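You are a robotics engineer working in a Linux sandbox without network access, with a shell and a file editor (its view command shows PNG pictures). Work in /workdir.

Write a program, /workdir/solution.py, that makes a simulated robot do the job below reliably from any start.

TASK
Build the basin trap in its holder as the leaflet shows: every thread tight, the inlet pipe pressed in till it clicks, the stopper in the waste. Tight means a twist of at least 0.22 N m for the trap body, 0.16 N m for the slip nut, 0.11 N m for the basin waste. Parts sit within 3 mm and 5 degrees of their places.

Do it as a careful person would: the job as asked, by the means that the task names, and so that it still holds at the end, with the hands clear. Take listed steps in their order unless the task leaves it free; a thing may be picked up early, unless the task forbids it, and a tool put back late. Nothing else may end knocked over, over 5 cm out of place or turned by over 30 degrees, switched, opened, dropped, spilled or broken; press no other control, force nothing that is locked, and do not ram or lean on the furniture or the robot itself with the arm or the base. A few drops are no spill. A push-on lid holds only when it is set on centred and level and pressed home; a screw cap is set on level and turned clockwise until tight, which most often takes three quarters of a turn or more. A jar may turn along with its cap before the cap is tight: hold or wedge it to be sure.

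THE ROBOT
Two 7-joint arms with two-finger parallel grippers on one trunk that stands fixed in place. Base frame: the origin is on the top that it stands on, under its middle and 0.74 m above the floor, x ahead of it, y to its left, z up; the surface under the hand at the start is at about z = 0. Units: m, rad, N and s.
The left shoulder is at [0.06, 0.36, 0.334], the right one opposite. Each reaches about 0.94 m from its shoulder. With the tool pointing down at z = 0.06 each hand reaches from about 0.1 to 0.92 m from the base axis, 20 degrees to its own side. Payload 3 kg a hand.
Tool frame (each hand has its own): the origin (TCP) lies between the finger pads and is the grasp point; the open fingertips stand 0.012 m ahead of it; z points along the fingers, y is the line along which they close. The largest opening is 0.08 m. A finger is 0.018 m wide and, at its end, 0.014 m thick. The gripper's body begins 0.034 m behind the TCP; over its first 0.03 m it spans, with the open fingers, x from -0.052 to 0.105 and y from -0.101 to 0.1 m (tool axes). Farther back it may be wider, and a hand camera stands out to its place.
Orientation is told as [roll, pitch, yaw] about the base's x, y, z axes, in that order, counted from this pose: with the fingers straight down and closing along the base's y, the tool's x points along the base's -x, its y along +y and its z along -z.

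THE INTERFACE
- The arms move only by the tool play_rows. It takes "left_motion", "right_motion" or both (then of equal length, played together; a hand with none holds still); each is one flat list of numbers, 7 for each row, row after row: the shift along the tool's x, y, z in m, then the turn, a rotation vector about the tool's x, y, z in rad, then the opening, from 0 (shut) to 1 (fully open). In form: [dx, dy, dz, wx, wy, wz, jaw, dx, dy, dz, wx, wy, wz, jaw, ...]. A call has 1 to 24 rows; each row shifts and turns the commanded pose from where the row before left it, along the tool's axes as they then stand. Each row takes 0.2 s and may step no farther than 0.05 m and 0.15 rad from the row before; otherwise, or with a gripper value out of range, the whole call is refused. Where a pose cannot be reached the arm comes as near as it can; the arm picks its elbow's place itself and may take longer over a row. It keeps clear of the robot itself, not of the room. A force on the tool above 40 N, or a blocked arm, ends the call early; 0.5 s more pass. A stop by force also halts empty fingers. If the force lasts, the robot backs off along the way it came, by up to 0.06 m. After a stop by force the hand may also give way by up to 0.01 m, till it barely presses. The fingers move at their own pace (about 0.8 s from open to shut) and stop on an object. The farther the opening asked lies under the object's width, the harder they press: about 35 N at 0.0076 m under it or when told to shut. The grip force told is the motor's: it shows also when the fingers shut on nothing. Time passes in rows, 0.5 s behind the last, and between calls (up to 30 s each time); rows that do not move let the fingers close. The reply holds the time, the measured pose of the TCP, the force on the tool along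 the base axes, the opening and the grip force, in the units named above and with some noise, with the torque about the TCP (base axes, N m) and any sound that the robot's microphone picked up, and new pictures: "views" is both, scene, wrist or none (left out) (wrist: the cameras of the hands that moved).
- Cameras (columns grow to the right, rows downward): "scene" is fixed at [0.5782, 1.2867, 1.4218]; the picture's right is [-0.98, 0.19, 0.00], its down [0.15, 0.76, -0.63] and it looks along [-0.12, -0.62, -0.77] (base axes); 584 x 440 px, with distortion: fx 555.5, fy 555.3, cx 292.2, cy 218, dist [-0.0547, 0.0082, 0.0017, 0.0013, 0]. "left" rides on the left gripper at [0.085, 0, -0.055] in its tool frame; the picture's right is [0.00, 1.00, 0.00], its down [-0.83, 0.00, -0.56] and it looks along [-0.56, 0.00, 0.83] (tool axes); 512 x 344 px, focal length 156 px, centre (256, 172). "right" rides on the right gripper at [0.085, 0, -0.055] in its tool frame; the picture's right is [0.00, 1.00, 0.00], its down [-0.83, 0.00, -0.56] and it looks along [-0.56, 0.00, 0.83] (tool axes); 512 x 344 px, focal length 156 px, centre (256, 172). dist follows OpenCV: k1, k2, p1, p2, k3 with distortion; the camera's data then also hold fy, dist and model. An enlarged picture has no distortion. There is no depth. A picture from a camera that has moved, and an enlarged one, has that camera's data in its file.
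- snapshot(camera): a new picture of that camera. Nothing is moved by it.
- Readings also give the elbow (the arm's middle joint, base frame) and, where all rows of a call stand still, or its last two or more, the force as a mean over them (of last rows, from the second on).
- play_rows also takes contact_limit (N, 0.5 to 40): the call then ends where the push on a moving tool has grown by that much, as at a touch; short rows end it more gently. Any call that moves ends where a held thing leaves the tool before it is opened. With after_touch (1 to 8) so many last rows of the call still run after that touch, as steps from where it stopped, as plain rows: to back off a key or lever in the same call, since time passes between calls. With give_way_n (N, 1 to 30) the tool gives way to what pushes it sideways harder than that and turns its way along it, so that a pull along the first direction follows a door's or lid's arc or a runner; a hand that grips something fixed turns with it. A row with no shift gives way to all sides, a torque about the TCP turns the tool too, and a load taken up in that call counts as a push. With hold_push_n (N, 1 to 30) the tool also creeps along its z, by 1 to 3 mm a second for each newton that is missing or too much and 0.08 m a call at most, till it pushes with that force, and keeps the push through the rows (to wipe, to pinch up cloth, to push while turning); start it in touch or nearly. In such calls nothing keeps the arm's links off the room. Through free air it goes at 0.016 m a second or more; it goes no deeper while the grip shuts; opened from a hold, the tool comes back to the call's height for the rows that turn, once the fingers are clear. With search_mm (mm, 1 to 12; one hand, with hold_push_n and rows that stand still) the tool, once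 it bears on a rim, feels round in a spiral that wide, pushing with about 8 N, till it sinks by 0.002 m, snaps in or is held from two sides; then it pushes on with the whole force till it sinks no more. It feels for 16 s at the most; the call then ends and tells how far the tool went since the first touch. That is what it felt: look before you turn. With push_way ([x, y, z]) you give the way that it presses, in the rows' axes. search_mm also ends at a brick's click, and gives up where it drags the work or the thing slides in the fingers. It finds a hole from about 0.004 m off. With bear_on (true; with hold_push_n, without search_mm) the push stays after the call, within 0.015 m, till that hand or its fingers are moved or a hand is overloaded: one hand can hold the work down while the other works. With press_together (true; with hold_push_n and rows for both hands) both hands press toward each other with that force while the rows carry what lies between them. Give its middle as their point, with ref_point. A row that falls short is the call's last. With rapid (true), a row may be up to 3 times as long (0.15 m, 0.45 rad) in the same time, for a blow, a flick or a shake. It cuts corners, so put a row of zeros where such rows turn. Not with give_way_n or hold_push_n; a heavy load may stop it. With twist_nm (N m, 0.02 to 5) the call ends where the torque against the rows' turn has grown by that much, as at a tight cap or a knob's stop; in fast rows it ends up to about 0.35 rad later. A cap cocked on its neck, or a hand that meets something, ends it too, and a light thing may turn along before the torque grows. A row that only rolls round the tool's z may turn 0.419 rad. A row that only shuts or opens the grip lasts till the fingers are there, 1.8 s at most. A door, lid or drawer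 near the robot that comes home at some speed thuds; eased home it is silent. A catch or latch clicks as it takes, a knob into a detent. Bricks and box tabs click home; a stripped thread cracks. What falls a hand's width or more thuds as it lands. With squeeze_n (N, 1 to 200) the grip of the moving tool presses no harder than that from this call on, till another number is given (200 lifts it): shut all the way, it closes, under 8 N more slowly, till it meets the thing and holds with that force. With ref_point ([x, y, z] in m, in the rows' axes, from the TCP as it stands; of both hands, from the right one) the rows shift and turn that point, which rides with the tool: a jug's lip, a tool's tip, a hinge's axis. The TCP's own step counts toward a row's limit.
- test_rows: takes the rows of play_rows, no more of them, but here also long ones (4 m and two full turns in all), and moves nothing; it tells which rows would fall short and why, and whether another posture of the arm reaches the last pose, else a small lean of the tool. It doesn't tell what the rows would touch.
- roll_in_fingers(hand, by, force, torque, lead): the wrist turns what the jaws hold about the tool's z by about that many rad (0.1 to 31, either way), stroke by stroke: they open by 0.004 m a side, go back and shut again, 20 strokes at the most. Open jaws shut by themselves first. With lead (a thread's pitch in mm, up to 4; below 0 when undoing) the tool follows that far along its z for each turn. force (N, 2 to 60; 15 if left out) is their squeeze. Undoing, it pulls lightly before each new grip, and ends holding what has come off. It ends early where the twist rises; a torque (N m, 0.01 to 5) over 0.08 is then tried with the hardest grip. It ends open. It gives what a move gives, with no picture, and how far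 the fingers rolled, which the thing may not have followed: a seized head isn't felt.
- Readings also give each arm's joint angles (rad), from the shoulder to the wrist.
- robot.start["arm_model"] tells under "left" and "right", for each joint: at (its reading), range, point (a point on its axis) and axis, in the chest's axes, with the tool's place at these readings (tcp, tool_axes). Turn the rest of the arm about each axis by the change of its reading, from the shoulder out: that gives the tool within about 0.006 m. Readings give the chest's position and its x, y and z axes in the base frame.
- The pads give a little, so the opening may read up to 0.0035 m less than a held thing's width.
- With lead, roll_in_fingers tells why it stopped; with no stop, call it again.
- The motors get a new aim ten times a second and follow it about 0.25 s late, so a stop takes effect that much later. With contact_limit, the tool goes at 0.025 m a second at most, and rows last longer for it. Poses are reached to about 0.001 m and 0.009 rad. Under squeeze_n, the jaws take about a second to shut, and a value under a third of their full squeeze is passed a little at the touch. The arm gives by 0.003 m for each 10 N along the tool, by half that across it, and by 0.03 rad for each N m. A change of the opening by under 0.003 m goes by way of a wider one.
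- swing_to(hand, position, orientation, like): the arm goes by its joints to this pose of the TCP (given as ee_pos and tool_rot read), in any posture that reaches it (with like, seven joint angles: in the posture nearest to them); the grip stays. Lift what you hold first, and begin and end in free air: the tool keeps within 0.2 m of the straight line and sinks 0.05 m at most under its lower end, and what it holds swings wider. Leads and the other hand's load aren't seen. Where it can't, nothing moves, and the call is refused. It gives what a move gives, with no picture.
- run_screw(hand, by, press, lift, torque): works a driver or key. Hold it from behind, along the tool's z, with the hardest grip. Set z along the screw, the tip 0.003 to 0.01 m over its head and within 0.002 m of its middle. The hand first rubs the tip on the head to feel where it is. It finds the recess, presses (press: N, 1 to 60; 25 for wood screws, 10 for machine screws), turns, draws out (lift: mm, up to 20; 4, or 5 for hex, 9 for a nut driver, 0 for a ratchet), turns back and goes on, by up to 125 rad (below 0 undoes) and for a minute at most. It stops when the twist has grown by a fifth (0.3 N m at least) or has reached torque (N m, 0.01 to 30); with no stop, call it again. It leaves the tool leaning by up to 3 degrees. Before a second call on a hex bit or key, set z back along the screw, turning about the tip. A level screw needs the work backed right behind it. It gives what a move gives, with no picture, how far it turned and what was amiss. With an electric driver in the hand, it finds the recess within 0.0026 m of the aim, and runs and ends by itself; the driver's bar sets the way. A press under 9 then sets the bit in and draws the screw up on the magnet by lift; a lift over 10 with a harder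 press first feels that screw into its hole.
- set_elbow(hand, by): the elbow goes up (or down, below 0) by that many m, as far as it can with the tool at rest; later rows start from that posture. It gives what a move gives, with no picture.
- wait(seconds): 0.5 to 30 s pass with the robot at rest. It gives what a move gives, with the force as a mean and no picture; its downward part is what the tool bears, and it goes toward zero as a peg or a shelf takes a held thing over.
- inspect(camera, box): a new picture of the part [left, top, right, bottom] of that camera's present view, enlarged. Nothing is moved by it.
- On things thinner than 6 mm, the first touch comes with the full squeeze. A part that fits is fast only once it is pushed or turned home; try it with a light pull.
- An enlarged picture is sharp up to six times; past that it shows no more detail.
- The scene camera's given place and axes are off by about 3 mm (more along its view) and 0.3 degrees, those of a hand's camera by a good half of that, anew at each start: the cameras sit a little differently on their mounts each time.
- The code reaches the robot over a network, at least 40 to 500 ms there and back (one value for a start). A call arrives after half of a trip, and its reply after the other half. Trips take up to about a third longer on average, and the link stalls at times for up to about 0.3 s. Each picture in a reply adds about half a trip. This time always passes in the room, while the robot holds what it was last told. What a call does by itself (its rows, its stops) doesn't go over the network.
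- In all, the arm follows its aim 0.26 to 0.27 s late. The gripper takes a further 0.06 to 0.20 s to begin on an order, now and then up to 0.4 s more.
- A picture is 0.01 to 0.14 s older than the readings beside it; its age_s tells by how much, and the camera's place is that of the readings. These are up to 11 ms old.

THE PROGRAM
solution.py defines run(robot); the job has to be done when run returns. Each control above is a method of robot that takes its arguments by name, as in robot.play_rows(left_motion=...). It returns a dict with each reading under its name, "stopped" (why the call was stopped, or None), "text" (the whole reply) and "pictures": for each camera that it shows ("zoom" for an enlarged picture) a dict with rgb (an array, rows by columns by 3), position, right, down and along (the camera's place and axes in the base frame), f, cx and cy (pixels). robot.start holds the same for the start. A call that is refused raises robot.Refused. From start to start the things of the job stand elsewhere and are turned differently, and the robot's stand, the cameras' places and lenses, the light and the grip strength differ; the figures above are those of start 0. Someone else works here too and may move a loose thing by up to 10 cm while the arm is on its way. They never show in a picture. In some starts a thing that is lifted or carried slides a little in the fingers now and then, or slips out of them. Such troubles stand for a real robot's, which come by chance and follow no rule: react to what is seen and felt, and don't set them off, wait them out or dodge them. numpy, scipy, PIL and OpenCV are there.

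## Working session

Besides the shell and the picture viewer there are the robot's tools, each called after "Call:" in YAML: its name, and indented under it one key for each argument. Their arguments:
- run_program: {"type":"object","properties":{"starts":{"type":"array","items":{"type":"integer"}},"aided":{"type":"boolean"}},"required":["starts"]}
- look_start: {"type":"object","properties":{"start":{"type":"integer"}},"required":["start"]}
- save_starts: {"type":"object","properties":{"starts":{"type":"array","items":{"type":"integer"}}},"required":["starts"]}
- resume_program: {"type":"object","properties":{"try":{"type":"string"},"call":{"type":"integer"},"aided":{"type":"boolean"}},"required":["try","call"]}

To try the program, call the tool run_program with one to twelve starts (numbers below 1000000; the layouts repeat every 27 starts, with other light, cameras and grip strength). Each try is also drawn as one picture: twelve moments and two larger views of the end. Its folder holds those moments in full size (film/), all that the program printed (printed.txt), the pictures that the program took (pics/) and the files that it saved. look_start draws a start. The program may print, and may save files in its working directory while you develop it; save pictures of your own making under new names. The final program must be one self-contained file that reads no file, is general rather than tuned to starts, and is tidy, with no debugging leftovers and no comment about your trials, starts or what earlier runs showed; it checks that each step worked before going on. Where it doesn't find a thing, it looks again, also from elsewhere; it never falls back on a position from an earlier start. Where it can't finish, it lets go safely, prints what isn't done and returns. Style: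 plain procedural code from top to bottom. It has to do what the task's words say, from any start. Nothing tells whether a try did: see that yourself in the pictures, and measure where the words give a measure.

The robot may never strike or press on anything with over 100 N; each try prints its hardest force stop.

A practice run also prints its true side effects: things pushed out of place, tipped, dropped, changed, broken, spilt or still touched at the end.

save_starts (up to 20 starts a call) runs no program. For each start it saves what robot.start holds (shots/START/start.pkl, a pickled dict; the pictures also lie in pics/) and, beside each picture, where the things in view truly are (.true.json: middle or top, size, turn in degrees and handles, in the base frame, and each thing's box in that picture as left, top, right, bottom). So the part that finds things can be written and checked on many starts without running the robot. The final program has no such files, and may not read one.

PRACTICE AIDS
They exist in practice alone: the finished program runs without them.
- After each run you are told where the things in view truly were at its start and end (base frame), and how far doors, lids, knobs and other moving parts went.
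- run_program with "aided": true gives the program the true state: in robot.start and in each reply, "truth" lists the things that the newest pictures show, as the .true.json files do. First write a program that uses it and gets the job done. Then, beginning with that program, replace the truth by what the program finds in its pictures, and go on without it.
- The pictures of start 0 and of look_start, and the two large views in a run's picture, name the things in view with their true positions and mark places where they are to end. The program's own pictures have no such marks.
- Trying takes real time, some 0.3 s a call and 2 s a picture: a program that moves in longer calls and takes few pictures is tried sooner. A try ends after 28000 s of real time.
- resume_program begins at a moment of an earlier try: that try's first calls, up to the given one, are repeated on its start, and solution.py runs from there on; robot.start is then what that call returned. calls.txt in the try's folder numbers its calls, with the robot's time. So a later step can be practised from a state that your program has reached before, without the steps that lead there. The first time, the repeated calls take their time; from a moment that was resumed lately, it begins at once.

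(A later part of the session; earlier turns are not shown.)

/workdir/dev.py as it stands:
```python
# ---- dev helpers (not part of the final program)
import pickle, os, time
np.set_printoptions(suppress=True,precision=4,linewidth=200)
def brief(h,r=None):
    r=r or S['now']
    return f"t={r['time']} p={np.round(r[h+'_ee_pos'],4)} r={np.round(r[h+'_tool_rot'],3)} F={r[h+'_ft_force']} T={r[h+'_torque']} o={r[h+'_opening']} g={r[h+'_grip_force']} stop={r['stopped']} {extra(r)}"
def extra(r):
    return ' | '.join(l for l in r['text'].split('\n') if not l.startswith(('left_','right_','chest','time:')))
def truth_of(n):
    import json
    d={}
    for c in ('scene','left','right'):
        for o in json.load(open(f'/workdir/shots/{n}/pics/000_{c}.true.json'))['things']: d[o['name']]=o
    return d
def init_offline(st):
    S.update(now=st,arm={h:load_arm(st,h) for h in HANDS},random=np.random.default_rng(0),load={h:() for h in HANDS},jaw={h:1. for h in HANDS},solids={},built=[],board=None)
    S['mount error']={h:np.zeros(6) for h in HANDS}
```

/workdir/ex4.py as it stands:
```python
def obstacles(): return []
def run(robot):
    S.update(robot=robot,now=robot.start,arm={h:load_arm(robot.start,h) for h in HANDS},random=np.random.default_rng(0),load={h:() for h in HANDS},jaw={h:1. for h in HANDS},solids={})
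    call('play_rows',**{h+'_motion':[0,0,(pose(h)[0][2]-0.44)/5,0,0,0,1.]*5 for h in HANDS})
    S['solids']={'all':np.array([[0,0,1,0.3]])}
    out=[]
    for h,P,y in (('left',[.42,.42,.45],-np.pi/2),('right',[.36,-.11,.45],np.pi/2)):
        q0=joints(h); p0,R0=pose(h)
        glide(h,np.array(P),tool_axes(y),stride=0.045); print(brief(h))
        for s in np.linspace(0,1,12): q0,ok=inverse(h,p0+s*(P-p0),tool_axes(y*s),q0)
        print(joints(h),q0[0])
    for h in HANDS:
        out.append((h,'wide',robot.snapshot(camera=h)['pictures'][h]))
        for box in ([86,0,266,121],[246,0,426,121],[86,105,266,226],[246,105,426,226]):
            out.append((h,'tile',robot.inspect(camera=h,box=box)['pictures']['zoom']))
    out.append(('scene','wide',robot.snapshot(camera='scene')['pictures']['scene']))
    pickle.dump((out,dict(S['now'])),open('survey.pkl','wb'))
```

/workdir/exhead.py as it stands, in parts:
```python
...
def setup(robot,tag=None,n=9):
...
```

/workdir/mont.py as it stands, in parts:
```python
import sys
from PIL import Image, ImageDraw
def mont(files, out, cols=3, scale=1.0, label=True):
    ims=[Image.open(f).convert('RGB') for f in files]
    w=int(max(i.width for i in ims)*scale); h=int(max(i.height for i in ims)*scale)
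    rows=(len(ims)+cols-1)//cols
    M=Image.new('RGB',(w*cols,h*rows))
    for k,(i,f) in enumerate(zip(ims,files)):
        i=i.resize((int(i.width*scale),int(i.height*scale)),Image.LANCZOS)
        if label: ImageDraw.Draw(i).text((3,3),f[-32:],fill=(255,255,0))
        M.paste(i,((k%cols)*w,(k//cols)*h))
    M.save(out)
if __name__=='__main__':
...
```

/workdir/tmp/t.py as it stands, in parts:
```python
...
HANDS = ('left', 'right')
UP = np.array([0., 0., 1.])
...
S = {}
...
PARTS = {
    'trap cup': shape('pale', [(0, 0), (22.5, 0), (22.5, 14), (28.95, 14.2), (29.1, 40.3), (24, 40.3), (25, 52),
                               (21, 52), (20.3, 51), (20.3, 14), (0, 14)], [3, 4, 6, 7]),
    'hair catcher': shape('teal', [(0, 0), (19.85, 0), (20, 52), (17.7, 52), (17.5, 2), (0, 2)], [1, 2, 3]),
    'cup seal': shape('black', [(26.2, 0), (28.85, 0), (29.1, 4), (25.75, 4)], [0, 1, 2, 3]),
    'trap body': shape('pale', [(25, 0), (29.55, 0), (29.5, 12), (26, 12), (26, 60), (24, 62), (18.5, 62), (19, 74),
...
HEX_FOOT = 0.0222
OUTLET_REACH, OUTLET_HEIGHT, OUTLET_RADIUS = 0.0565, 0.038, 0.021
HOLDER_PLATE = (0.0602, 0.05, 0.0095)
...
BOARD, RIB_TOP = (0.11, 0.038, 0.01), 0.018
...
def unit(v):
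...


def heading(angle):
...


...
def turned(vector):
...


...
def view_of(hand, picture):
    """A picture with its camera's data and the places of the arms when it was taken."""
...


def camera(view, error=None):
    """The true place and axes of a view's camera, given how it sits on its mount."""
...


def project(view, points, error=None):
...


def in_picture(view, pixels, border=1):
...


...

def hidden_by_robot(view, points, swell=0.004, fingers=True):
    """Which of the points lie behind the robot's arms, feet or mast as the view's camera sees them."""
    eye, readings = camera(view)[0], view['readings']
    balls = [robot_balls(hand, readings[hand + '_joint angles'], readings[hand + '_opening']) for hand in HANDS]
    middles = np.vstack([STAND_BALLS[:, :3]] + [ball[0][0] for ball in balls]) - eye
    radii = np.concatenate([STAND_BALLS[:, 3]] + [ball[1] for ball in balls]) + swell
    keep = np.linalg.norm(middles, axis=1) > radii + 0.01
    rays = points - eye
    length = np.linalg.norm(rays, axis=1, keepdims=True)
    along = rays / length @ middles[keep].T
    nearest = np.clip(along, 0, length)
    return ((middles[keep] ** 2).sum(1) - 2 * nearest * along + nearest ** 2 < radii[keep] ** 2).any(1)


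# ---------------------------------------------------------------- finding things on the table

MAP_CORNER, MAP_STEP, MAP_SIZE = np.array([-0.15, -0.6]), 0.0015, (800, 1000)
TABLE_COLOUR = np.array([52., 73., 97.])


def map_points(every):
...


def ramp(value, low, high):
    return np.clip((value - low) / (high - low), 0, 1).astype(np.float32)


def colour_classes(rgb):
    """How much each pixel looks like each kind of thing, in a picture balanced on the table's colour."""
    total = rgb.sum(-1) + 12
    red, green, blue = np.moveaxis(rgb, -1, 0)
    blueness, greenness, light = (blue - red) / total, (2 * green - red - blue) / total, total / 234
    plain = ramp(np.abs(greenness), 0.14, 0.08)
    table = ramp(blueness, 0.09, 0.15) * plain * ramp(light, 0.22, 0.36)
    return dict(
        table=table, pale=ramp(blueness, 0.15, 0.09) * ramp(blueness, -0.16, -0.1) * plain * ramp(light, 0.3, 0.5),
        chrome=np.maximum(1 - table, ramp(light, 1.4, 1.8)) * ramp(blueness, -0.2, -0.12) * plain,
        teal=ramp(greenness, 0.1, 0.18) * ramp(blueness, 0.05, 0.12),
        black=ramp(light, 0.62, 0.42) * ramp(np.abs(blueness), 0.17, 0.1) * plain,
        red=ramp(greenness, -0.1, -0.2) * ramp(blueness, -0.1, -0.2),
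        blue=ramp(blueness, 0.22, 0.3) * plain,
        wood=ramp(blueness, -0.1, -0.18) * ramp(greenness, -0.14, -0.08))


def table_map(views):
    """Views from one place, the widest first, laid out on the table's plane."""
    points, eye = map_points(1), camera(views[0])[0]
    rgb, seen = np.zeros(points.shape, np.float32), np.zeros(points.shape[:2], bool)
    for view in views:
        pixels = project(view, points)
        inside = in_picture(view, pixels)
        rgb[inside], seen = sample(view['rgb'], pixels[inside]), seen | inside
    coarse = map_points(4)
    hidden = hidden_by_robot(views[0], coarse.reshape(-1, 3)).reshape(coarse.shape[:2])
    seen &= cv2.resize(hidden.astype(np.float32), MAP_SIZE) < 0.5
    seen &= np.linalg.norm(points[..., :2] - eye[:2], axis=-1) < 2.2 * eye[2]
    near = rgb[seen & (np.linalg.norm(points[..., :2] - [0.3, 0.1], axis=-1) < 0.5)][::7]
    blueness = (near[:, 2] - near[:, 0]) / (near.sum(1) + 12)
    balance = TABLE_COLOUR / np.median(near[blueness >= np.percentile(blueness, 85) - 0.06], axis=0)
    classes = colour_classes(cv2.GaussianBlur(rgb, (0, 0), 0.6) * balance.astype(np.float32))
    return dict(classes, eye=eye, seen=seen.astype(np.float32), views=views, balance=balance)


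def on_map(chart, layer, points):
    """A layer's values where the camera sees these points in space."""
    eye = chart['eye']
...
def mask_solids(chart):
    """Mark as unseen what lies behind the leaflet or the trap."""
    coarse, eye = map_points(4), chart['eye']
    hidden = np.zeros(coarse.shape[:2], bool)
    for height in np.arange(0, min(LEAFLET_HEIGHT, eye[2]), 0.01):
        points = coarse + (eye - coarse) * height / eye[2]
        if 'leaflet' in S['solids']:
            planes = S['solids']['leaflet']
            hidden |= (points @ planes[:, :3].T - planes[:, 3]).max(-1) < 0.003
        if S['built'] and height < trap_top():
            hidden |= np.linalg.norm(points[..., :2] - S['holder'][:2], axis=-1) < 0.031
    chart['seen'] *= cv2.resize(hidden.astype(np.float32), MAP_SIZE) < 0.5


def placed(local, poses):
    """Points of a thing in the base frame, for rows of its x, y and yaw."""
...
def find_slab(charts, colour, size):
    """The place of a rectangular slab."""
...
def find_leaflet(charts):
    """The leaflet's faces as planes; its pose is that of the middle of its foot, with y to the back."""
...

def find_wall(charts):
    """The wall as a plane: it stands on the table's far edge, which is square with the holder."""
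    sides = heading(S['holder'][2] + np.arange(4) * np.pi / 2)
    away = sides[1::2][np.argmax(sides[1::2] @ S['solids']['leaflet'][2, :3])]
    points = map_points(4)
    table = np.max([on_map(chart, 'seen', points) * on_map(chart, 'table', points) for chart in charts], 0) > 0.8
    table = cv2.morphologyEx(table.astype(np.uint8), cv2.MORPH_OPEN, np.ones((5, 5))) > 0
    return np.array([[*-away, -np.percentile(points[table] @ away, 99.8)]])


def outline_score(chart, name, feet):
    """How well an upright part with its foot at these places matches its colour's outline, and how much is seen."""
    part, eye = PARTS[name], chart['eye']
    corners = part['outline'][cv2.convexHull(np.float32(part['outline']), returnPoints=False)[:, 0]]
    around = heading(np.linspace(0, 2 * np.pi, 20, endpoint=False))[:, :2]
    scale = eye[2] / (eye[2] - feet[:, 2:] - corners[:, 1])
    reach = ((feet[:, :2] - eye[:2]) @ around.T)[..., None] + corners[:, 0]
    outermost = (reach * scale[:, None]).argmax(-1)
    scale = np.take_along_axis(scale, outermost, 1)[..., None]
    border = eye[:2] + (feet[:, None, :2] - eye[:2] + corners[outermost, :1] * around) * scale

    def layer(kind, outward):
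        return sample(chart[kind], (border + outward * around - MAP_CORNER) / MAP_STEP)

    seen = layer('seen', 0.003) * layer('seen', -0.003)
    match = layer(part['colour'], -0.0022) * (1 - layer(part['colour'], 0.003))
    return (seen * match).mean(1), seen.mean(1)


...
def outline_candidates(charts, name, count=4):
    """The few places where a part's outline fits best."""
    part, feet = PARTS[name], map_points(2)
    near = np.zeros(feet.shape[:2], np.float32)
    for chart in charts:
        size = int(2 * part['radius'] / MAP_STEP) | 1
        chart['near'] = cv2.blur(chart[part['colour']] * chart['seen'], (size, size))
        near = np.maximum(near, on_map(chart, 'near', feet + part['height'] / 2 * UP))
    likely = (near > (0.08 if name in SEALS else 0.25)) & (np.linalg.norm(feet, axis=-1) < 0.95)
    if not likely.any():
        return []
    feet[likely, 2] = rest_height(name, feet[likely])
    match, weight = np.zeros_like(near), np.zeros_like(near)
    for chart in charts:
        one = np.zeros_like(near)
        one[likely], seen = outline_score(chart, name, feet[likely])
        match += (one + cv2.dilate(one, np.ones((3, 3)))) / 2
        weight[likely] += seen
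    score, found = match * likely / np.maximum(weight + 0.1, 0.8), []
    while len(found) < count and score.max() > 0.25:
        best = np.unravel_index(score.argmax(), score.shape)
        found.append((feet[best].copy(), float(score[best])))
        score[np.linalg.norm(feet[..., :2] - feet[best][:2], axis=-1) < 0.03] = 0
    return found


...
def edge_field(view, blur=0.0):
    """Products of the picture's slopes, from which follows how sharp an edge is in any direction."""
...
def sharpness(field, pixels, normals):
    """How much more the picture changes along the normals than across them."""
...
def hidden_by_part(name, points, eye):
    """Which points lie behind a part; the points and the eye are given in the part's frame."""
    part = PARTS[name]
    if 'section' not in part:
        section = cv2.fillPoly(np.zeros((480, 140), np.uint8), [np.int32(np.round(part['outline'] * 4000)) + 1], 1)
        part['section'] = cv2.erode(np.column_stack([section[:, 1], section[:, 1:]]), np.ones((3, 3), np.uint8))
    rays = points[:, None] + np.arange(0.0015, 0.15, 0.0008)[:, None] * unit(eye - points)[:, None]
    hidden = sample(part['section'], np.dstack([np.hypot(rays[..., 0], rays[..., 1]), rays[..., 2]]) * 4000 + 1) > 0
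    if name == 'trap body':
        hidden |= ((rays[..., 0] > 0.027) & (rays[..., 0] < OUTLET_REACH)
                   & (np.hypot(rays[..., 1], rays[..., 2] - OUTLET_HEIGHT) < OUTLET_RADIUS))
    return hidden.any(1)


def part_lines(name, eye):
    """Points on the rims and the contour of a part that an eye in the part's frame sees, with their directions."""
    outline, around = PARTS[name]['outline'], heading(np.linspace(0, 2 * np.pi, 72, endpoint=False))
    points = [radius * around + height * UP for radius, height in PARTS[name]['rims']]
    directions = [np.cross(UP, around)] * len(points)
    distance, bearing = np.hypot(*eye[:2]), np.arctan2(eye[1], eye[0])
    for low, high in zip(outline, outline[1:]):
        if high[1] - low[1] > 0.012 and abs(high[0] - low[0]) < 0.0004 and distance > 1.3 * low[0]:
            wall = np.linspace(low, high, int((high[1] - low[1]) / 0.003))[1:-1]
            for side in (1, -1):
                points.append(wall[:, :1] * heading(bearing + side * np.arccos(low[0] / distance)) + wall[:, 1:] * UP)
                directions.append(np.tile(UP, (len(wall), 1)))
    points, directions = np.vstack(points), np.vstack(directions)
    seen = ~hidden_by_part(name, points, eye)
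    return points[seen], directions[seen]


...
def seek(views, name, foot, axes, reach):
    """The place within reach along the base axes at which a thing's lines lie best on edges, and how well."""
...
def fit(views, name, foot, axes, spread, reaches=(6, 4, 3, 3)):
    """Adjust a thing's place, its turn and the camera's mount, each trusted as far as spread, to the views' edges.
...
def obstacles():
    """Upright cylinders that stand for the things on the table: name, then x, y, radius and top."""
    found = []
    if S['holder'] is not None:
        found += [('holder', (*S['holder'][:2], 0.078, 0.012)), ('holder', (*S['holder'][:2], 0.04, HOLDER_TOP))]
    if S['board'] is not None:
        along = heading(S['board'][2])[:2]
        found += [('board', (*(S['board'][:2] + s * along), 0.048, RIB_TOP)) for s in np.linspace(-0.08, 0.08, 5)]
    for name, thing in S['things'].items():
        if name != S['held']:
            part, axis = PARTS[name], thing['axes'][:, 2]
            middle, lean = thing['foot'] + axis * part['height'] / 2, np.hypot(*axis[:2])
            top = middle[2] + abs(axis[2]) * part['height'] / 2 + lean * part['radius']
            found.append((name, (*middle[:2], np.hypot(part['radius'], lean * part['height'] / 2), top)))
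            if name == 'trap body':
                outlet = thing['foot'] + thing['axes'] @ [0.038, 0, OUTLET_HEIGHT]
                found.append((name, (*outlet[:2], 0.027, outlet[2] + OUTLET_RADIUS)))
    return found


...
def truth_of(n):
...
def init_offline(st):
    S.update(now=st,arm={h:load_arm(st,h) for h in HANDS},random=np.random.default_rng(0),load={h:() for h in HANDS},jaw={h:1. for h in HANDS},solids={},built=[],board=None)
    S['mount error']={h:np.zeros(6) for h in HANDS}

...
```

View /workdir/tmp/m.png

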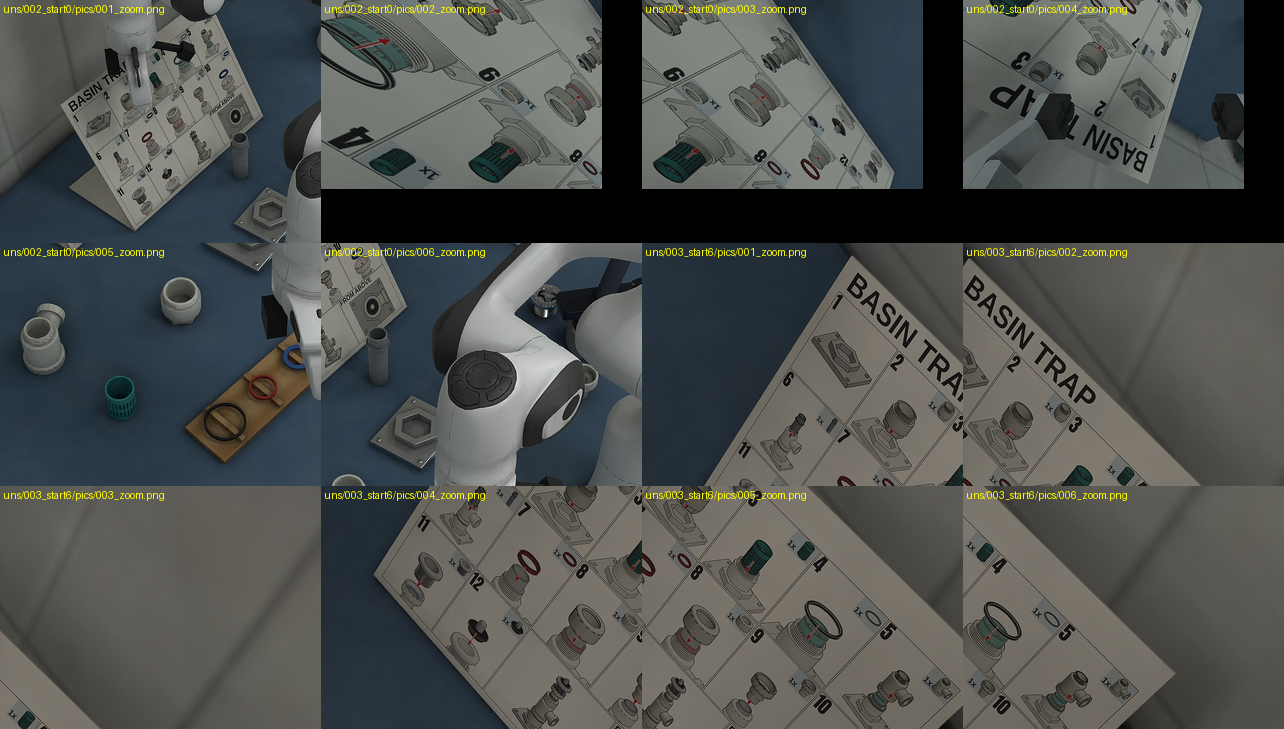

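```bash
cd /workdir; python3 mont.py tmp/m.png 2 1.0 runs/003_start6/pics/008_zoom.png runs/003_start6/pics/009_zoom.png
```

```text
(no output)
```

View /workdir/tmp/m.png

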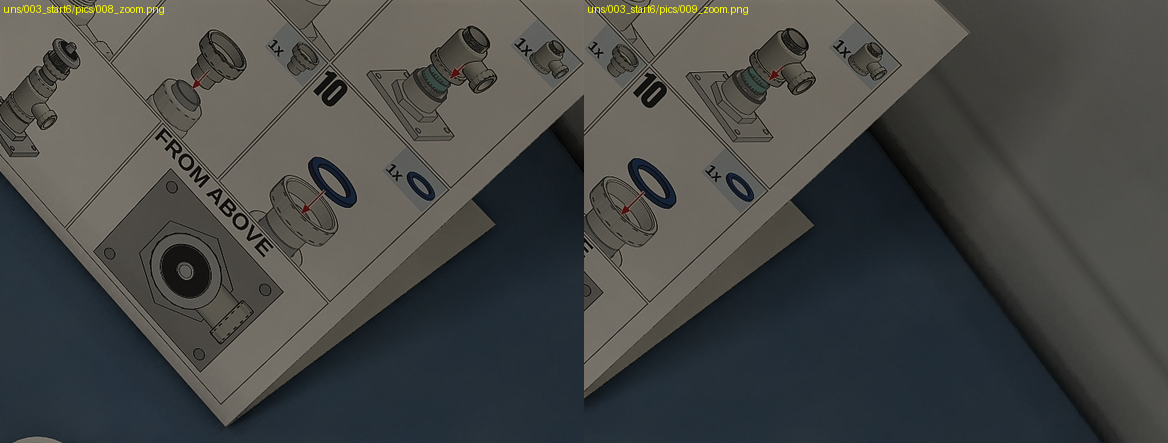

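```bash
cd /workdir; cat src/*.py dev.py exhead.py tmp/f1.py > tmp/t.py; time python3 tmp/t.py
```

```text
0 leaflet 0.46 yaw err -0.1 dx 0.001 dy 0.007 holder [0.3458 0.1471 0.7863] 0.89 board 0.06 0.0 wall 0.484
    trap cup 0.61@2 0.46@549 0.35@446 0.34@224
    hair catcher 0.57@4
    cup seal 
    trap body 0.60@4 0.54@757 0.32@510 0.32@732
    neck seal 0.49@1
    inlet pipe 0.75@212 0.70@2 0.41@448 0.38@201
    waste washer 0.37@1
    basin waste 0.74@4 0.55@203 0.46@547 0.31@575
   time [2.7479 1.7322 5.6866 5.5644]
1 leaflet 0.53 yaw err -0.2 dx 0.003 dy 0.003 holder [ 0.3403 -0.0508  1.5728] 0.89 board 0.08 0.6 wall 0.489
    trap cup 0.79@2 0.61@153 0.44@456 0.34@317
    hair catcher 0.42@5
    cup seal 0.29@571
    dip pipe 0.49@651 0.45@704 0.42@673 0.36@575
    inlet pipe 0.67@2 0.50@399 0.39@295 0.37@462
    waste washer 0.36@2
    basin waste 0.59@2 0.57@161 0.44@559 0.36@306
    waste stopper 0.41@1 0.29@588 0.29@659 0.28@619
   time [2.8869 1.7305 6.5262 6.8965]
6 leaflet 0.6 yaw err -0.7 dx -0.006 dy 0.002 holder [0.3405 0.1521 1.5685] 0.88 board 0.1 0.3 wall 0.494
    hair catcher 0.52@8
    cup seal 0.52@1 0.27@1037
    trap body 0.55@2 0.42@260 0.41@345 0.33@230
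    dip pipe 0.51@1 0.43@434 0.43@250 0.39@479
    waste washer 0.35@2
    waste stopper 0.48@1 0.37@668 0.30@559
   time [3.0512 1.465  6.1655 5.6494]
12 leaflet 0.71 yaw err 0.0 dx -0.002 dy 0.003 holder [0.2759 0.0767 0.7885] 0.89 board 0.09 0.2 wall 0.493
    hair catcher 0.56@2
    cup seal 0.50@1 0.32@387 0.32@419 0.30@402
    dip pipe 0.53@3 0.47@121 0.32@959 0.30@534
    waste washer 0.38@0
    waste stopper 0.57@2 0.37@785 0.33@782 0.32@783
   time [2.8063 2.146  6.669  6.1965]
15 leaflet 0.57 yaw err -0.1 dx 0.004 dy 0.006 holder [0.3431 0.0492 1.5746] 0.78 board 0.05 0.3 wall 0.493
    hair catcher 0.54@2
    cup seal 0.27@609 0.26@500 0.25@688
    dip pipe 0.48@1 0.43@552 0.41@508 0.36@523
    neck seal 0.52@5
    inlet pipe 0.58@4 0.42@210 0.35@83 0.34@418
    waste washer 0.31@4
    basin waste 0.60@2 0.53@280 0.36@467 0.32@99
    waste stopper 0.47@5 0.29@924 0.29@825 0.29@825
   time [3.1792 1.9127 6.9193 7.3381]
17 leaflet 0.62 yaw err -0.3 dx -0.0 dy 0.004 holder [0.2737 0.0758 0.787 ] 0.89 board 0.11 -1.1 wall 0.497
    hair catcher 0.59@2
    cup seal 0.34@465 0.30@447 0.27@430 0.27@396
    dip pipe 0.59@4 0.49@232 0.40@263 0.36@269
    waste washer 0.40@1
   time [3.1448 2.3729 8.0742 6.5758]
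real	1m49.801s
user	1m45.919s
sys	0m6.577s
```

View /workdir/tmp/a.png

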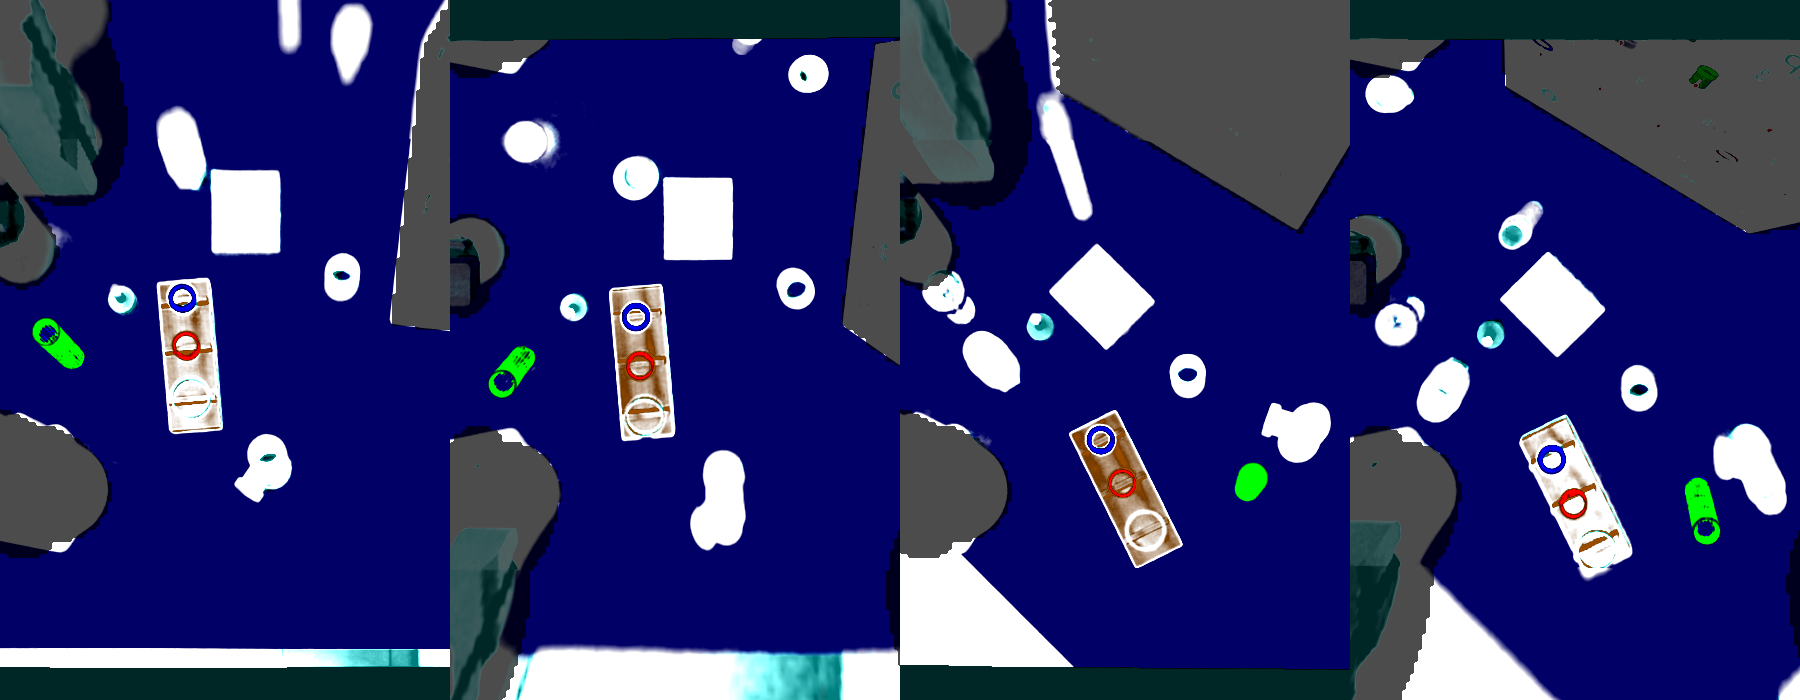

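```bash
cd /workdir; grep -n "0.44" -A14 ex4.py ex3.py | head -50; python3 - <<'EOF'
import json,numpy as np,pickle,collections
sz=collections.defaultdict(set)
for n in range(20):
    for c in ('scene','left','right'):
        for o in json.load(open(f'/workdir/shots/{n}/pics/000_{c}.true.json'))['things']: sz[o['name']].add(tuple(o['size']))
for k,v in sz.items(): print(k,v)
for n in range(0,20):
    s=pickle.load(open(f'/workdir/shots/{n}/start.pkl','rb')); print(n,np.round(s['left_ee_pos'],2),np.round(s['right_ee_pos'],2),s['left_tool_rot'][2],s['right_tool_rot'][2],end=' | ' if n%2==0 else '\n')
print([k for k in s if not k.startswith(('left','right'))], list(s['pictures']['left']))
EOF
```

```text
ex4.py:4:    call('play_rows',**{h+'_motion':[0,0,(pose(h)[0][2]-0.44)/5,0,0,0,1.]*5 for h in HANDS})
ex4.py-5-    S['solids']={'all':np.array([[0,0,1,0.3]])}
ex4.py-6-    out=[]
ex4.py-7-    for h,P,y in (('left',[.42,.42,.45],-np.pi/2),('right',[.36,-.11,.45],np.pi/2)):
ex4.py-8-        q0=joints(h); p0,R0=pose(h)
ex4.py-9-        glide(h,np.array(P),tool_axes(y),stride=0.045); print(brief(h))
ex4.py-10-        for s in np.linspace(0,1,12): q0,ok=inverse(h,p0+s*(P-p0),tool_axes(y*s),q0)
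ex4.py-11-        print(joints(h),q0[0])
ex4.py-12-    for h in HANDS:
ex4.py-13-        out.append((h,'wide',robot.snapshot(camera=h)['pictures'][h]))
ex4.py-14-        for box in ([86,0,266,121],[246,0,426,121],[86,105,266,226],[246,105,426,226]):
ex4.py-15-            out.append((h,'tile',robot.inspect(camera=h,box=box)['pictures']['zoom']))
ex4.py-16-    out.append(('scene','wide',robot.snapshot(camera='scene')['pictures']['scene']))
ex4.py-17-    pickle.dump((out,dict(S['now'])),open('survey.pkl','wb'))
trap cup {(0.058, 0.058, 0.052)}
hair catcher {(0.04, 0.04, 0.052)}
cup seal {(0.058, 0.058, 0.004)}
dip pipe {(0.039, 0.039, 0.11)}
neck seal {(0.039, 0.039, 0.006)}
waste washer {(0.041, 0.041, 0.004)}
trap body {(0.086, 0.059, 0.074)}
inlet pipe {(0.05, 0.05, 0.048)}
basin waste {(0.058, 0.058, 0.037)}
trap leaflet {(0.42, 0.193, 0.265)}
seal board {(0.22, 0.076, 0.018)}
waste stopper {(0.042, 0.042, 0.027)}
slip nut {(0.05, 0.05, 0.023)}
0 [0.36 0.56 0.31] [0.57 0.02 0.28] 0.0 0.0 | 1 [0.53 0.31 0.26] [ 0.56 -0.13  0.29] 0.0 0.0
2 [0.45 0.5  0.34] [0.57 0.03 0.33] 0.0 0.0 | 3 [0.49 0.43 0.33] [0.49 0.01 0.31] 0.0 0.0
4 [0.44 0.35 0.32] [ 0.68 -0.14  0.32] 0.0 0.0 | 5 [0.44 0.45 0.33] [0.57 0.   0.25] 0.0 0.0
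6 [0.43 0.52 0.29] [ 0.69 -0.36  0.24] 0.0 0.0 | 7 [0.35 0.49 0.32] [0.58 0.06 0.29] 0.0 0.0
8 [0.37 0.47 0.31] [0.55 0.05 0.29] 0.0 0.0 | 9 [0.51 0.44 0.29] [ 0.55 -0.07  0.33] 0.0 0.0
10 [0.47 0.36 0.3 ] [ 0.66 -0.11  0.3 ] 0.0 0.0 | 11 [0.43 0.54 0.35] [0.48 0.03 0.33] 0.0 0.0
12 [0.47 0.51 0.35] [ 0.55 -0.01  0.33] 0.0 0.0 | 13 [0.44 0.53 0.35] [0.48 0.02 0.32] 0.0 0.0
14 [0.41 0.42 0.28] [0.66 0.02 0.27] 0.0 0.0 | 15 [0.46 0.37 0.34] [ 0.55 -0.07  0.31] 0.0 0.0
16 [0.57 0.3  0.31] [ 0.6  -0.15  0.24] 0.0 0.0 | 17 [0.44 0.46 0.35] [0.55 0.03 0.32] 0.0 0.0
18 [0.35 0.51 0.33] [0.53 0.09 0.24] 0.0 0.0 | 19 [0.57 0.36 0.29] [ 0.52 -0.08  0.35] 0.0 0.0
['stopped', 'text', 'time', 'chest position', 'chest axes', 'pictures', 'arm_model'] ['position', 'right', 'down', 'along', 'f', 'cx', 'cy', 'age_s', 'rgb']
```

```bash
cd /workdir; python3 - <<'EOF'
s=open('src/40_see.py').read()
i=s.index('\n# ---------------------------------------------------------------- finding things')
open('src/40_see.py','w').write(s[:i].rstrip('\n').replace(", swell=0.004, fingers=True",", swell=0.004")+'\n\n')
open('src/47_find.py','w').write(s[i:])
s=open('src/47_find.py').read()
a=s.index('def ramp('); b=s.index('def table_map(')
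ramp=s[a:s.index('def colour_classes')]
s=s[:a]+s[b:]
s=s.replace("TABLE_COLOUR = np.array([52., 73., 97.])\n","")
open('src/47_find.py','w').write(s)
open('src/40_see.py','a').write('\n'+ramp+'''def colour_classes(rgb):
    """How much each pixel looks like each kind of thing, in a picture balanced on the table's colour."""
    total = rgb.sum(-1) + 12
    red, green, blue = np.moveaxis(rgb, -1, 0)
    blueness, greenness, light = (blue - red) / total, (2 * green - red - blue) / total, total / 234
    plain = ramp(np.abs(greenness), 0.14, 0.08)
    table = ramp(blueness, 0.10, 0.16) * plain * ramp(light, 0.22, 0.36)
    groove = light / cv2.morphologyEx(light, cv2.MORPH_CLOSE, np.ones((9, 9)))
    grey = ramp(blueness, 0.16, 0.1) * ramp(blueness, -0.09, -0.04) * plain
    return dict(
        table=table, pale=grey * ramp(light, 0.3, 0.5),
        chrome=np.maximum(1 - table, ramp(light, 1.4, 1.8)) * ramp(blueness, -0.2, -0.12) * plain,
        teal=ramp(greenness, 0.07, 0.14) * ramp(blueness, 0.05, 0.12),
        black=np.maximum(ramp(light, 0.7, 0.5) * grey, ramp(groove, 0.85, 0.6) * plain * ramp(blueness, 0.16, 0.1)),
        red=ramp(greenness, -0.07, -0.16) * ramp(blueness, -0.1, -0.2),
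        blue=ramp(blueness, 0.22, 0.28) * ramp(greenness, 0.04, -0.02),
        wood=ramp(blueness, -0.03, -0.08) * ramp(greenness, -0.14, -0.08))

''')
s=open('src/10_parts.py').read()
s+="TABLE_COLOUR = np.array([52., 73., 97.])\n"
open('src/10_parts.py','w').write(s)

s=open('src/47_find.py').read()
a=s.index('def find_wall('); b=s.index('def outline_score(')
s=s[:a]+'''def find_table(charts):
    """The table's edges as outward normals and distances, the far one first; they are square with the holder."""
    across = heading(S['holder'][2] + np.pi / 2)
    away = across * np.sign(across @ S['solids']['leaflet'][2, :3])
    sides = heading(np.arctan2(away[1], away[0]) + np.arange(4) * np.pi / 2)
    points = map_points(4)
    table = np.max([on_map(chart, 'seen', points) * on_map(chart, 'table', points) for chart in charts], 0) > 0.8
    table = cv2.morphologyEx(table.astype(np.uint8), cv2.MORPH_OPEN, np.ones((5, 5))) > 0
    return np.column_stack([sides, np.percentile(points[table] @ sides.T, 99.8, axis=0)])


'''+s[b:]
s=s.replace("""    chart['seen'] *= cv2.resize(hidden.astype(np.float32), MAP_SIZE) < 0.5


def placed""","""    if S['table'] is not None:
        hidden |= (coarse @ S['table'][:, :3].T - S['table'][:, 3]).max(-1) > 0
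    chart['seen'] *= cv2.resize(hidden.astype(np.float32), MAP_SIZE) < 0.5


def placed""").replace('"""Mark as unseen what lies behind the leaflet or the trap."""','"""Mark as unseen what lies behind the leaflet or the trap, or beyond the table."""')
s=s.replace("score.max() > 0.25","score.max() > 0.15")
s=s.rstrip('\n')+'''


def edge_score(chart, name, foot):
    """Where near a place a part's lines fit the chart's sharpest view of it and how well; None if it is unseen."""
    middle = foot + PARTS[name]['height'] / 2 * UP
    if on_map(chart, 'seen', middle) < 0.5:
        return None
    view = max(chart['views'], key=lambda view: (in_picture(view, project(view, middle), 30), view['f']))
    foot = seek([view], name, foot, np.eye(3), (0.008, 0.008, 0))[0]
    foot, _, _, quality = fit([view], name, foot, np.eye(3), [0.003, 0.003], (3, 3))
    return foot, quality
'''
open('src/47_find.py','w').write(s)
s=open('dev.py').read()
s=s.replace("built=[],board=None)","built=[],board=None,table=None,things={},held=None)")
open('dev.py','w').write(s)
EOF
cat > tmp/f1.py <<'EOF'
import glob,sys
from PIL import Image
for s in map(int,sys.argv[1:]):
    init_offline(pickle.load(open(f'/workdir/shots/{s}/start.pkl','rb'))); T=truth_of(s)
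    o,S['now']=pickle.load(open(glob.glob(f'/workdir/runs/007_start{s}/survey.pkl')[0],'rb'))
    charts=[table_map([view_of(h,p) for hh,k,p in o if hh==h]) for h in HANDS]
    S['solids']['leaflet'],sc=find_leaflet(charts)
    for c in charts: mask_solids(c)
    S['holder'],sh=find_slab(charts,'pale',HOLDER_PLATE); S['board'],sb=find_slab(charts,'wood',BOARD); S['table']=find_table(charts)
    for c in charts: mask_solids(c)
    print(s,'leaflet',round(sc,2),'holder',round(sh,2),'board',round(sb,2),'table',S['table'][:,3]-S['table'][:,:2]@S['holder'][:2]); t0=time.time()
    for n in PARTS:
        cs=outline_candidates(charts,n); t=T.get(n)
        if t is None: continue
        c=np.array(t['centre'])-(n=='trap body')*0.0135*heading(np.radians(t['yaw'])); out=[]
        for f,sc in cs:
            e=[x for x in (edge_score(ch,n,f) for ch in charts) if x]
            out.append(f"{sc:.2f}/{np.mean([x[1] for x in e]) if e else 0:.2f}@{np.linalg.norm(f[:2]-c[:2])*1000:.0f}")
        print('   ',n[:9],*out[:3])
    print('   time',time.time()-t0)
EOF
cat src/*.py dev.py exhead.py tmp/f1.py > tmp/t.py; (python3 tmp/t.py 0 1 6 > tmp/o1 &  python3 tmp/t.py 12 15 17 > tmp/o2; wait); paste tmp/o1 tmp/o2 | column -t -s $'\t'
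```

```text
bash: column: command not found
```

```bash
cd /workdir; cat tmp/o1 tmp/o2
```

```text
0 leaflet 0.45 holder 0.89 board 0.48 table [0.4836 0.644  0.412  0.629 ]
    trap cup 0.61/0.83@3 0.45/0.46@551 0.36/0.61@449
    hair catc 0.62/0.75@1
    cup seal 0.60/0.95@2 0.34/0.51@343 0.24/0.43@695
    trap body 0.60/0.68@4 0.51/0.28@757 0.33/0.16@507
    dip pipe 0.74/0.72@4 0.53/0.29@342 0.40/0.30@336
    neck seal 0.57/0.87@1
    inlet pip 0.70/0.49@212 0.70/0.88@2 0.41/0.40@201
    waste was 0.54/0.70@1
    basin was 0.75/0.72@4 0.58/0.39@203 0.45/0.52@545
   time 5.590960741043091
1 leaflet 0.52 holder 0.89 board 0.73 table [0.4876 0.6451 0.4124 0.543 ]
    trap cup 0.78/0.88@2 0.58/0.35@156 0.45/0.48@456
    hair catc 0.59/0.68@2
    cup seal 0.77/0.83@2 0.31/0.48@299 0.28/0.34@429
    trap body 0.72/0.75@0 0.40/0.42@463 0.38/0.40@561
    dip pipe 0.41/0.75@1 0.34/0.36@236 0.30/0.32@650
    neck seal 0.76/0.70@2
    slip nut 0.89/1.00@0 0.41/0.49@316 0.35/0.48@451
    inlet pip 0.69/0.72@3 0.40/0.38@295 0.40/0.37@399
    waste was 0.55/0.93@2
    basin was 0.52/0.61@2 0.52/0.75@162 0.44/0.52@559
    waste sto 0.57/0.92@1 0.33/0.45@187 0.28/0.34@214
   time 6.515569448471069
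6 leaflet 0.6 holder 0.88 board 0.7 table [0.494  0.6582 0.4178 0.6439]
    trap cup 0.87/0.80@1 0.50/0.60@353 0.44/0.41@364
    hair catc 0.61/0.69@2
    cup seal 0.69/0.93@3 0.32/0.49@275 0.21/0.39@161
    trap body 0.54/0.79@2 0.41/0.36@345 0.27/0.27@602
    dip pipe 0.61/0.67@1 0.40/0.28@250 0.31/0.24@284
    neck seal 0.76/0.77@1
    slip nut 0.83/0.98@3 0.39/0.42@331 0.38/0.38@272
    inlet pip 0.88/0.86@1 0.49/0.51@366 0.37/0.59@196
    waste was 0.58/0.93@2
    basin was 0.76/0.71@3 0.53/0.60@568 0.49/0.42@367
    waste sto 0.57/0.93@1 0.29/0.48@415 0.28/0.49@111
   time 6.153245687484741
12 leaflet 0.7 holder 0.89 board 0.66 table [0.492  0.6454 0.4118 0.555 ]
    trap cup 0.79/0.72@2 0.45/0.62@400 0.44/0.42@134
    hair catc 0.75/0.62@2 0.17/0.34@30
    cup seal 0.74/0.89@1 0.29/0.50@355 0.21/0.36@468
    trap body 0.69/0.85@1 0.35/0.21@400 0.33/0.50@313
    dip pipe 0.62/0.69@3 0.50/0.31@121 0.39/0.26@402
    neck seal 0.71/0.69@1
    slip nut 0.85/0.97@3 0.49/0.59@251 0.43/0.60@318
    inlet pip 0.83/0.75@1 0.44/0.47@103 0.41/0.54@492
    waste was 0.53/0.92@0
    basin was 0.79/0.73@1 0.50/0.51@102 0.44/0.43@397
    waste sto 0.62/0.87@2 0.39/0.49@471 0.30/0.21@236
   time 5.541287183761597
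15 leaflet 0.57 holder 0.78 board 0.69 table [0.493  0.64   0.4147 0.6328]
    trap cup 0.77/0.79@2 0.39/0.59@273 0.35/0.48@219
    hair catc 0.63/0.92@2
    cup seal 0.66/0.76@5 0.34/0.53@283 0.22/0.32@53
    trap body 0.74/0.77@1 0.32/0.36@231 0.27/0.50@388
    dip pipe 0.56/0.62@1 0.33/0.42@485 0.27/0.35@171
    neck seal 0.63/0.64@2
    slip nut 0.85/0.94@3 0.38/0.44@215 0.34/0.48@145
    inlet pip 0.55/0.80@4 0.41/0.55@210 0.35/0.35@170
    waste was 0.49/0.89@4
    basin was 0.63/0.77@2 0.53/0.43@282 0.36/0.48@467
    waste sto 0.51/0.89@5 0.30/0.41@413 0.29/0.51@188
   time 6.01826548576355
17 leaflet 0.6 holder 0.89 board 0.64 table [0.497  0.6517 0.4149 0.5533]
    trap cup 0.79/0.74@1 0.45/0.34@118 0.40/0.35@430
    hair catc 0.75/0.73@2
    cup seal 0.81/0.93@1 0.32/0.39@726 0.29/0.48@359
    trap body 0.75/0.79@1 0.37/0.19@750 0.34/0.38@722
    dip pipe 0.70/0.65@4 0.47/0.21@232 0.38/0.19@263
    neck seal 0.74/0.77@1
    slip nut 0.87/0.99@1 0.61/0.52@567 0.38/0.46@362
    inlet pip 0.82/0.88@4 0.53/0.49@312 0.40/0.38@562
    waste was 0.60/0.91@1
    basin was 0.85/0.69@4 0.64/0.47@326 0.43/0.47@115
    waste sto 0.63/0.92@3 0.44/0.49@388 0.37/0.51@353
   time 5.562718391418457
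```

```bash
cd /workdir; cat > tmp/f4.py <<'EOF'
import glob
from PIL import Image
class Rb: start=pickle.load(open('/workdir/shots/9/start.pkl','rb'))
setup(Rb,'h'); ims=[]
for f in sorted(glob.glob('/workdir/runs/0*/views.pkl')):
    for tag,v,things in pickle.load(open(f,'rb')):
        if tag.startswith('trap body') and tag!='trap body built' or tag.startswith('waste stopper table'):
            print(f[14:24],tag,v['hand'],round(v['f'])); 
            if 'body' not in tag: continue
            v['rgb']=v['rgb'].astype('f4'); t=things['trap body']; S['things']={}
            foot,A,_,q=fit([v],'trap body',t['foot'],t['axes'],[.002,.002,.001],(10,6,4,3)); im=(np.clip(v['rgb']*1.4,0,255)).astype('u1').copy()
            a=np.linspace(0,6.28,60)
            for x,r,c in ((.0565,.021,(255,0,0)),(.042,.021,(0,255,0))):
                for p in project(v,foot+np.stack([0*a+x,r*np.cos(a),.038+r*np.sin(a)],1)@A.T): cv2.circle(im,(int(p[0]+.5),int(p[1]+.5)),0,c)
            ims.append(im)
Image.fromarray(np.vstack([np.hstack(ims[:2]),np.hstack(ims[-2:])])).save('/workdir/tmp/a.png')
EOF
cat src/*.py dev.py exhead.py tmp/f4.py > tmp/t.py; python3 tmp/t.py
```

```text
014_start9 trap body table right 560
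014_start9 trap body held right 432
014_start9 trap body held right 370
014_start9 trap body held right 430
020_start9 trap body table right 566
020_start9 trap body held right 435
020_start9 trap body held right 363
030_start9 waste stopper table right 802
```

View /workdir/tmp/a.png

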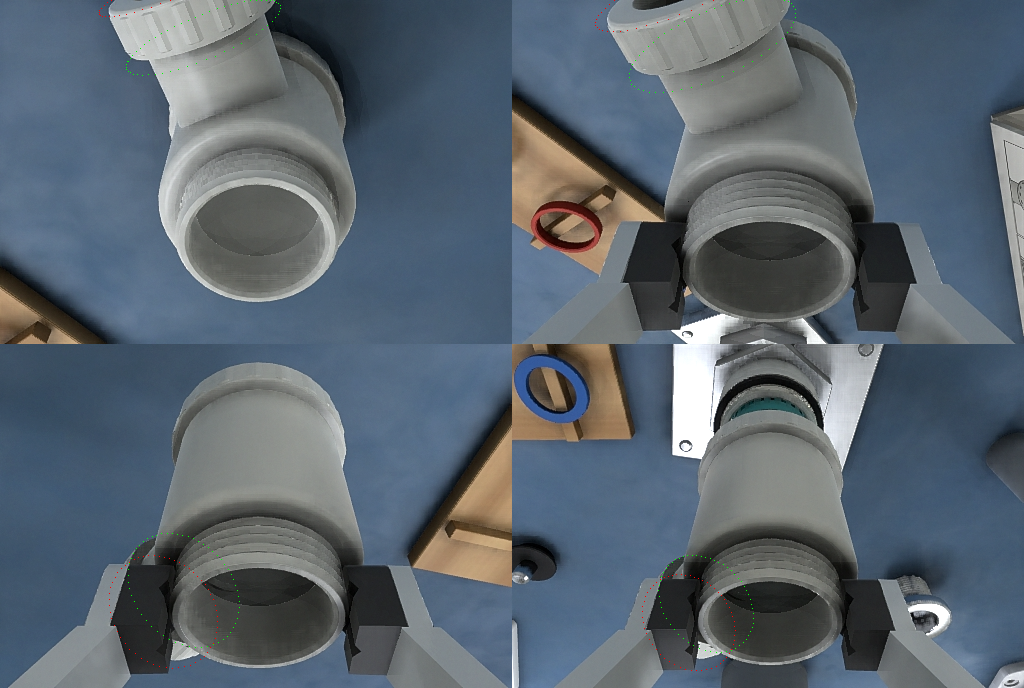

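```bash
cd /workdir; python3 - <<'EOF'
s=open('src/10_parts.py').read()
s=s.replace("OUTLET_REACH, OUTLET_HEIGHT, OUTLET_RADIUS = 0.0565, 0.038, 0.021","# The outlet of the trap body: its height, and its pipe and its ring as (from, to, radius) along the body's x.\nOUTLET_HEIGHT, OUTLET = 0.038, np.array([(0.026, 0.0455, 0.0138), (0.0455, 0.0565, 0.0187)])")
open('src/10_parts.py','w').write(s)
s=open('src/45_fit.py').read()
s=s.replace("""        hidden |= ((rays[..., 0] > 0.027) & (rays[..., 0] < OUTLET_REACH)
                   & (np.hypot(rays[..., 1], rays[..., 2] - OUTLET_HEIGHT) < OUTLET_RADIUS))
""","""        for near, far, radius in OUTLET + [0.0003, -0.0003, -0.0003]:
            hidden |= ((rays[..., 0] > near) & (rays[..., 0] < far)
                       & (np.hypot(rays[..., 1], rays[..., 2] - OUTLET_HEIGHT) < radius))
""")
s=s.replace('''def part_lines(name, eye):''','''def outlet_lines(eye):
    """Points on the rims and the contour of the trap body's outlet, with their directions."""
    axis, eye = np.eye(3)[0], eye - OUTLET_HEIGHT * UP
    around = np.roll(heading(np.linspace(0, 2 * np.pi, 40, endpoint=False)), 1, -1)
    points = [reach * axis + OUTLET[1, 2] * around for reach in OUTLET[1, :2]]
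    directions = [np.cross(axis, around)] * 2
    for near, far, radius in OUTLET:
        for side in (1, -1):
            angle = np.arctan2(eye[2], eye[1]) + side * np.arccos(min(radius / np.hypot(*eye[1:]), 1))
            points.append(np.linspace(near, far, 8)[1:-1, None] * axis + radius * np.roll(heading(angle), 1))
            directions.append(np.tile(axis, (6, 1)))
    return np.vstack(points) + OUTLET_HEIGHT * UP, np.vstack(directions)


def part_lines(name, eye):''')
open('src/45_fit.py','w').write(s)
s=open('src/50_plan.py').read()
s=s.replace("found.append((name, (*outlet[:2], 0.027, outlet[2] + OUTLET_RADIUS)))","found.append(('outlet', (*outlet[:2], 0.026, outlet[2] + OUTLET[1, 2])))")
open('src/50_plan.py','w').write(s)
EOF
cat > tmp/f4.py <<'EOF'
import glob
from PIL import Image
class Rb: start=pickle.load(open('/workdir/shots/9/start.pkl','rb'))
setup(Rb,'h'); vs=[]
for f in sorted(glob.glob('/workdir/runs/0*/views.pkl')):
    for tag,v,things in pickle.load(open(f,'rb')):
        if tag.startswith('trap body') and f[14:17]=='014' or tag=='nut on' or tag=='neck seal built' and f[14:17]=='026':
            v['rgb']=v['rgb'].astype('f4'); t=things['trap body']; S['things']={k:x for k,x in things.items() if k in('dip pipe','slip nut')}; A=t['axes']; foot=t['foot']
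            if not tag.startswith('trap'): A=turned(UP*np.radians(143))
            else: foot,A,_,q=fit([v],'trap body',t['foot'],t['axes'],[.002,.002,.001],(10,6,4,3))
            vs.append((v,foot,A))
vs=vs[:3]+vs[-1:]
def lines(v,foot,A):
    eye=A.T@(camera(v)[0]-foot); l,d=outlet_lines(eye); s=~hidden_by_part('trap body',l,eye); l,d=l[s],d[s]; px=project(v,foot+l@A.T); n=unit(project(v,foot+(l+1e-4*d)@A.T)-px)[:,::-1]*[-1,1]; return px,n
def score(x,blur):
    global OUTLET,OUTLET_HEIGHT
    OUTLET=np.array([(.026,x[0],x[2]),(x[0],x[1],x[3])])/[[1,1000,1000],[1000,1000,1000]]; OUTLET_HEIGHT=x[4]/1000
    return -sum(np.tanh(sharpness(F[i][blur],*lines(v,f,A@turned(UP*np.radians(x[5+(i>2)]))))/.5).sum() for i,(v,f,A) in enumerate(vs))
from scipy.optimize import minimize
F=[{b:edge_field(v,b) for b in (4,2)} for v,f,A in vs]; x=np.array([45.5,56.5,13.8,18.7,38,0,0])
for b in (4,2):
    r=minimize(score,x,args=(b,),method='Nelder-Mead',options=dict(initial_simplex=np.vstack([x,x+np.eye(7)*1.5]),maxfev=500)); x=r.x; print(x,r.fun)
ims=[]
for i,(v,f,A) in enumerate(vs):
    im=(np.clip(v['rgb']*1.4,0,255)).astype('u1').copy()
    for p in lines(v,f,A@turned(UP*np.radians(x[5+(i>2)])))[0]: cv2.circle(im,(int(p[0]+.5),int(p[1]+.5)),1,(255,0,0))
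    ims.append(im)
Image.fromarray(np.hstack([ims[1],ims[3]])).save('/workdir/tmp/a.png')
EOF
cat src/*.py dev.py exhead.py tmp/f4.py > tmp/t.py; python3 tmp/t.py
```

```text
[44.2346 55.5137 15.6355 19.0039 37.161  -0.3456  2.1443] -195.15356078598333
[44.1614 55.8834 15.6976 19.3809 37.2516 -0.6813  2.3498] -196.18362213125005
```

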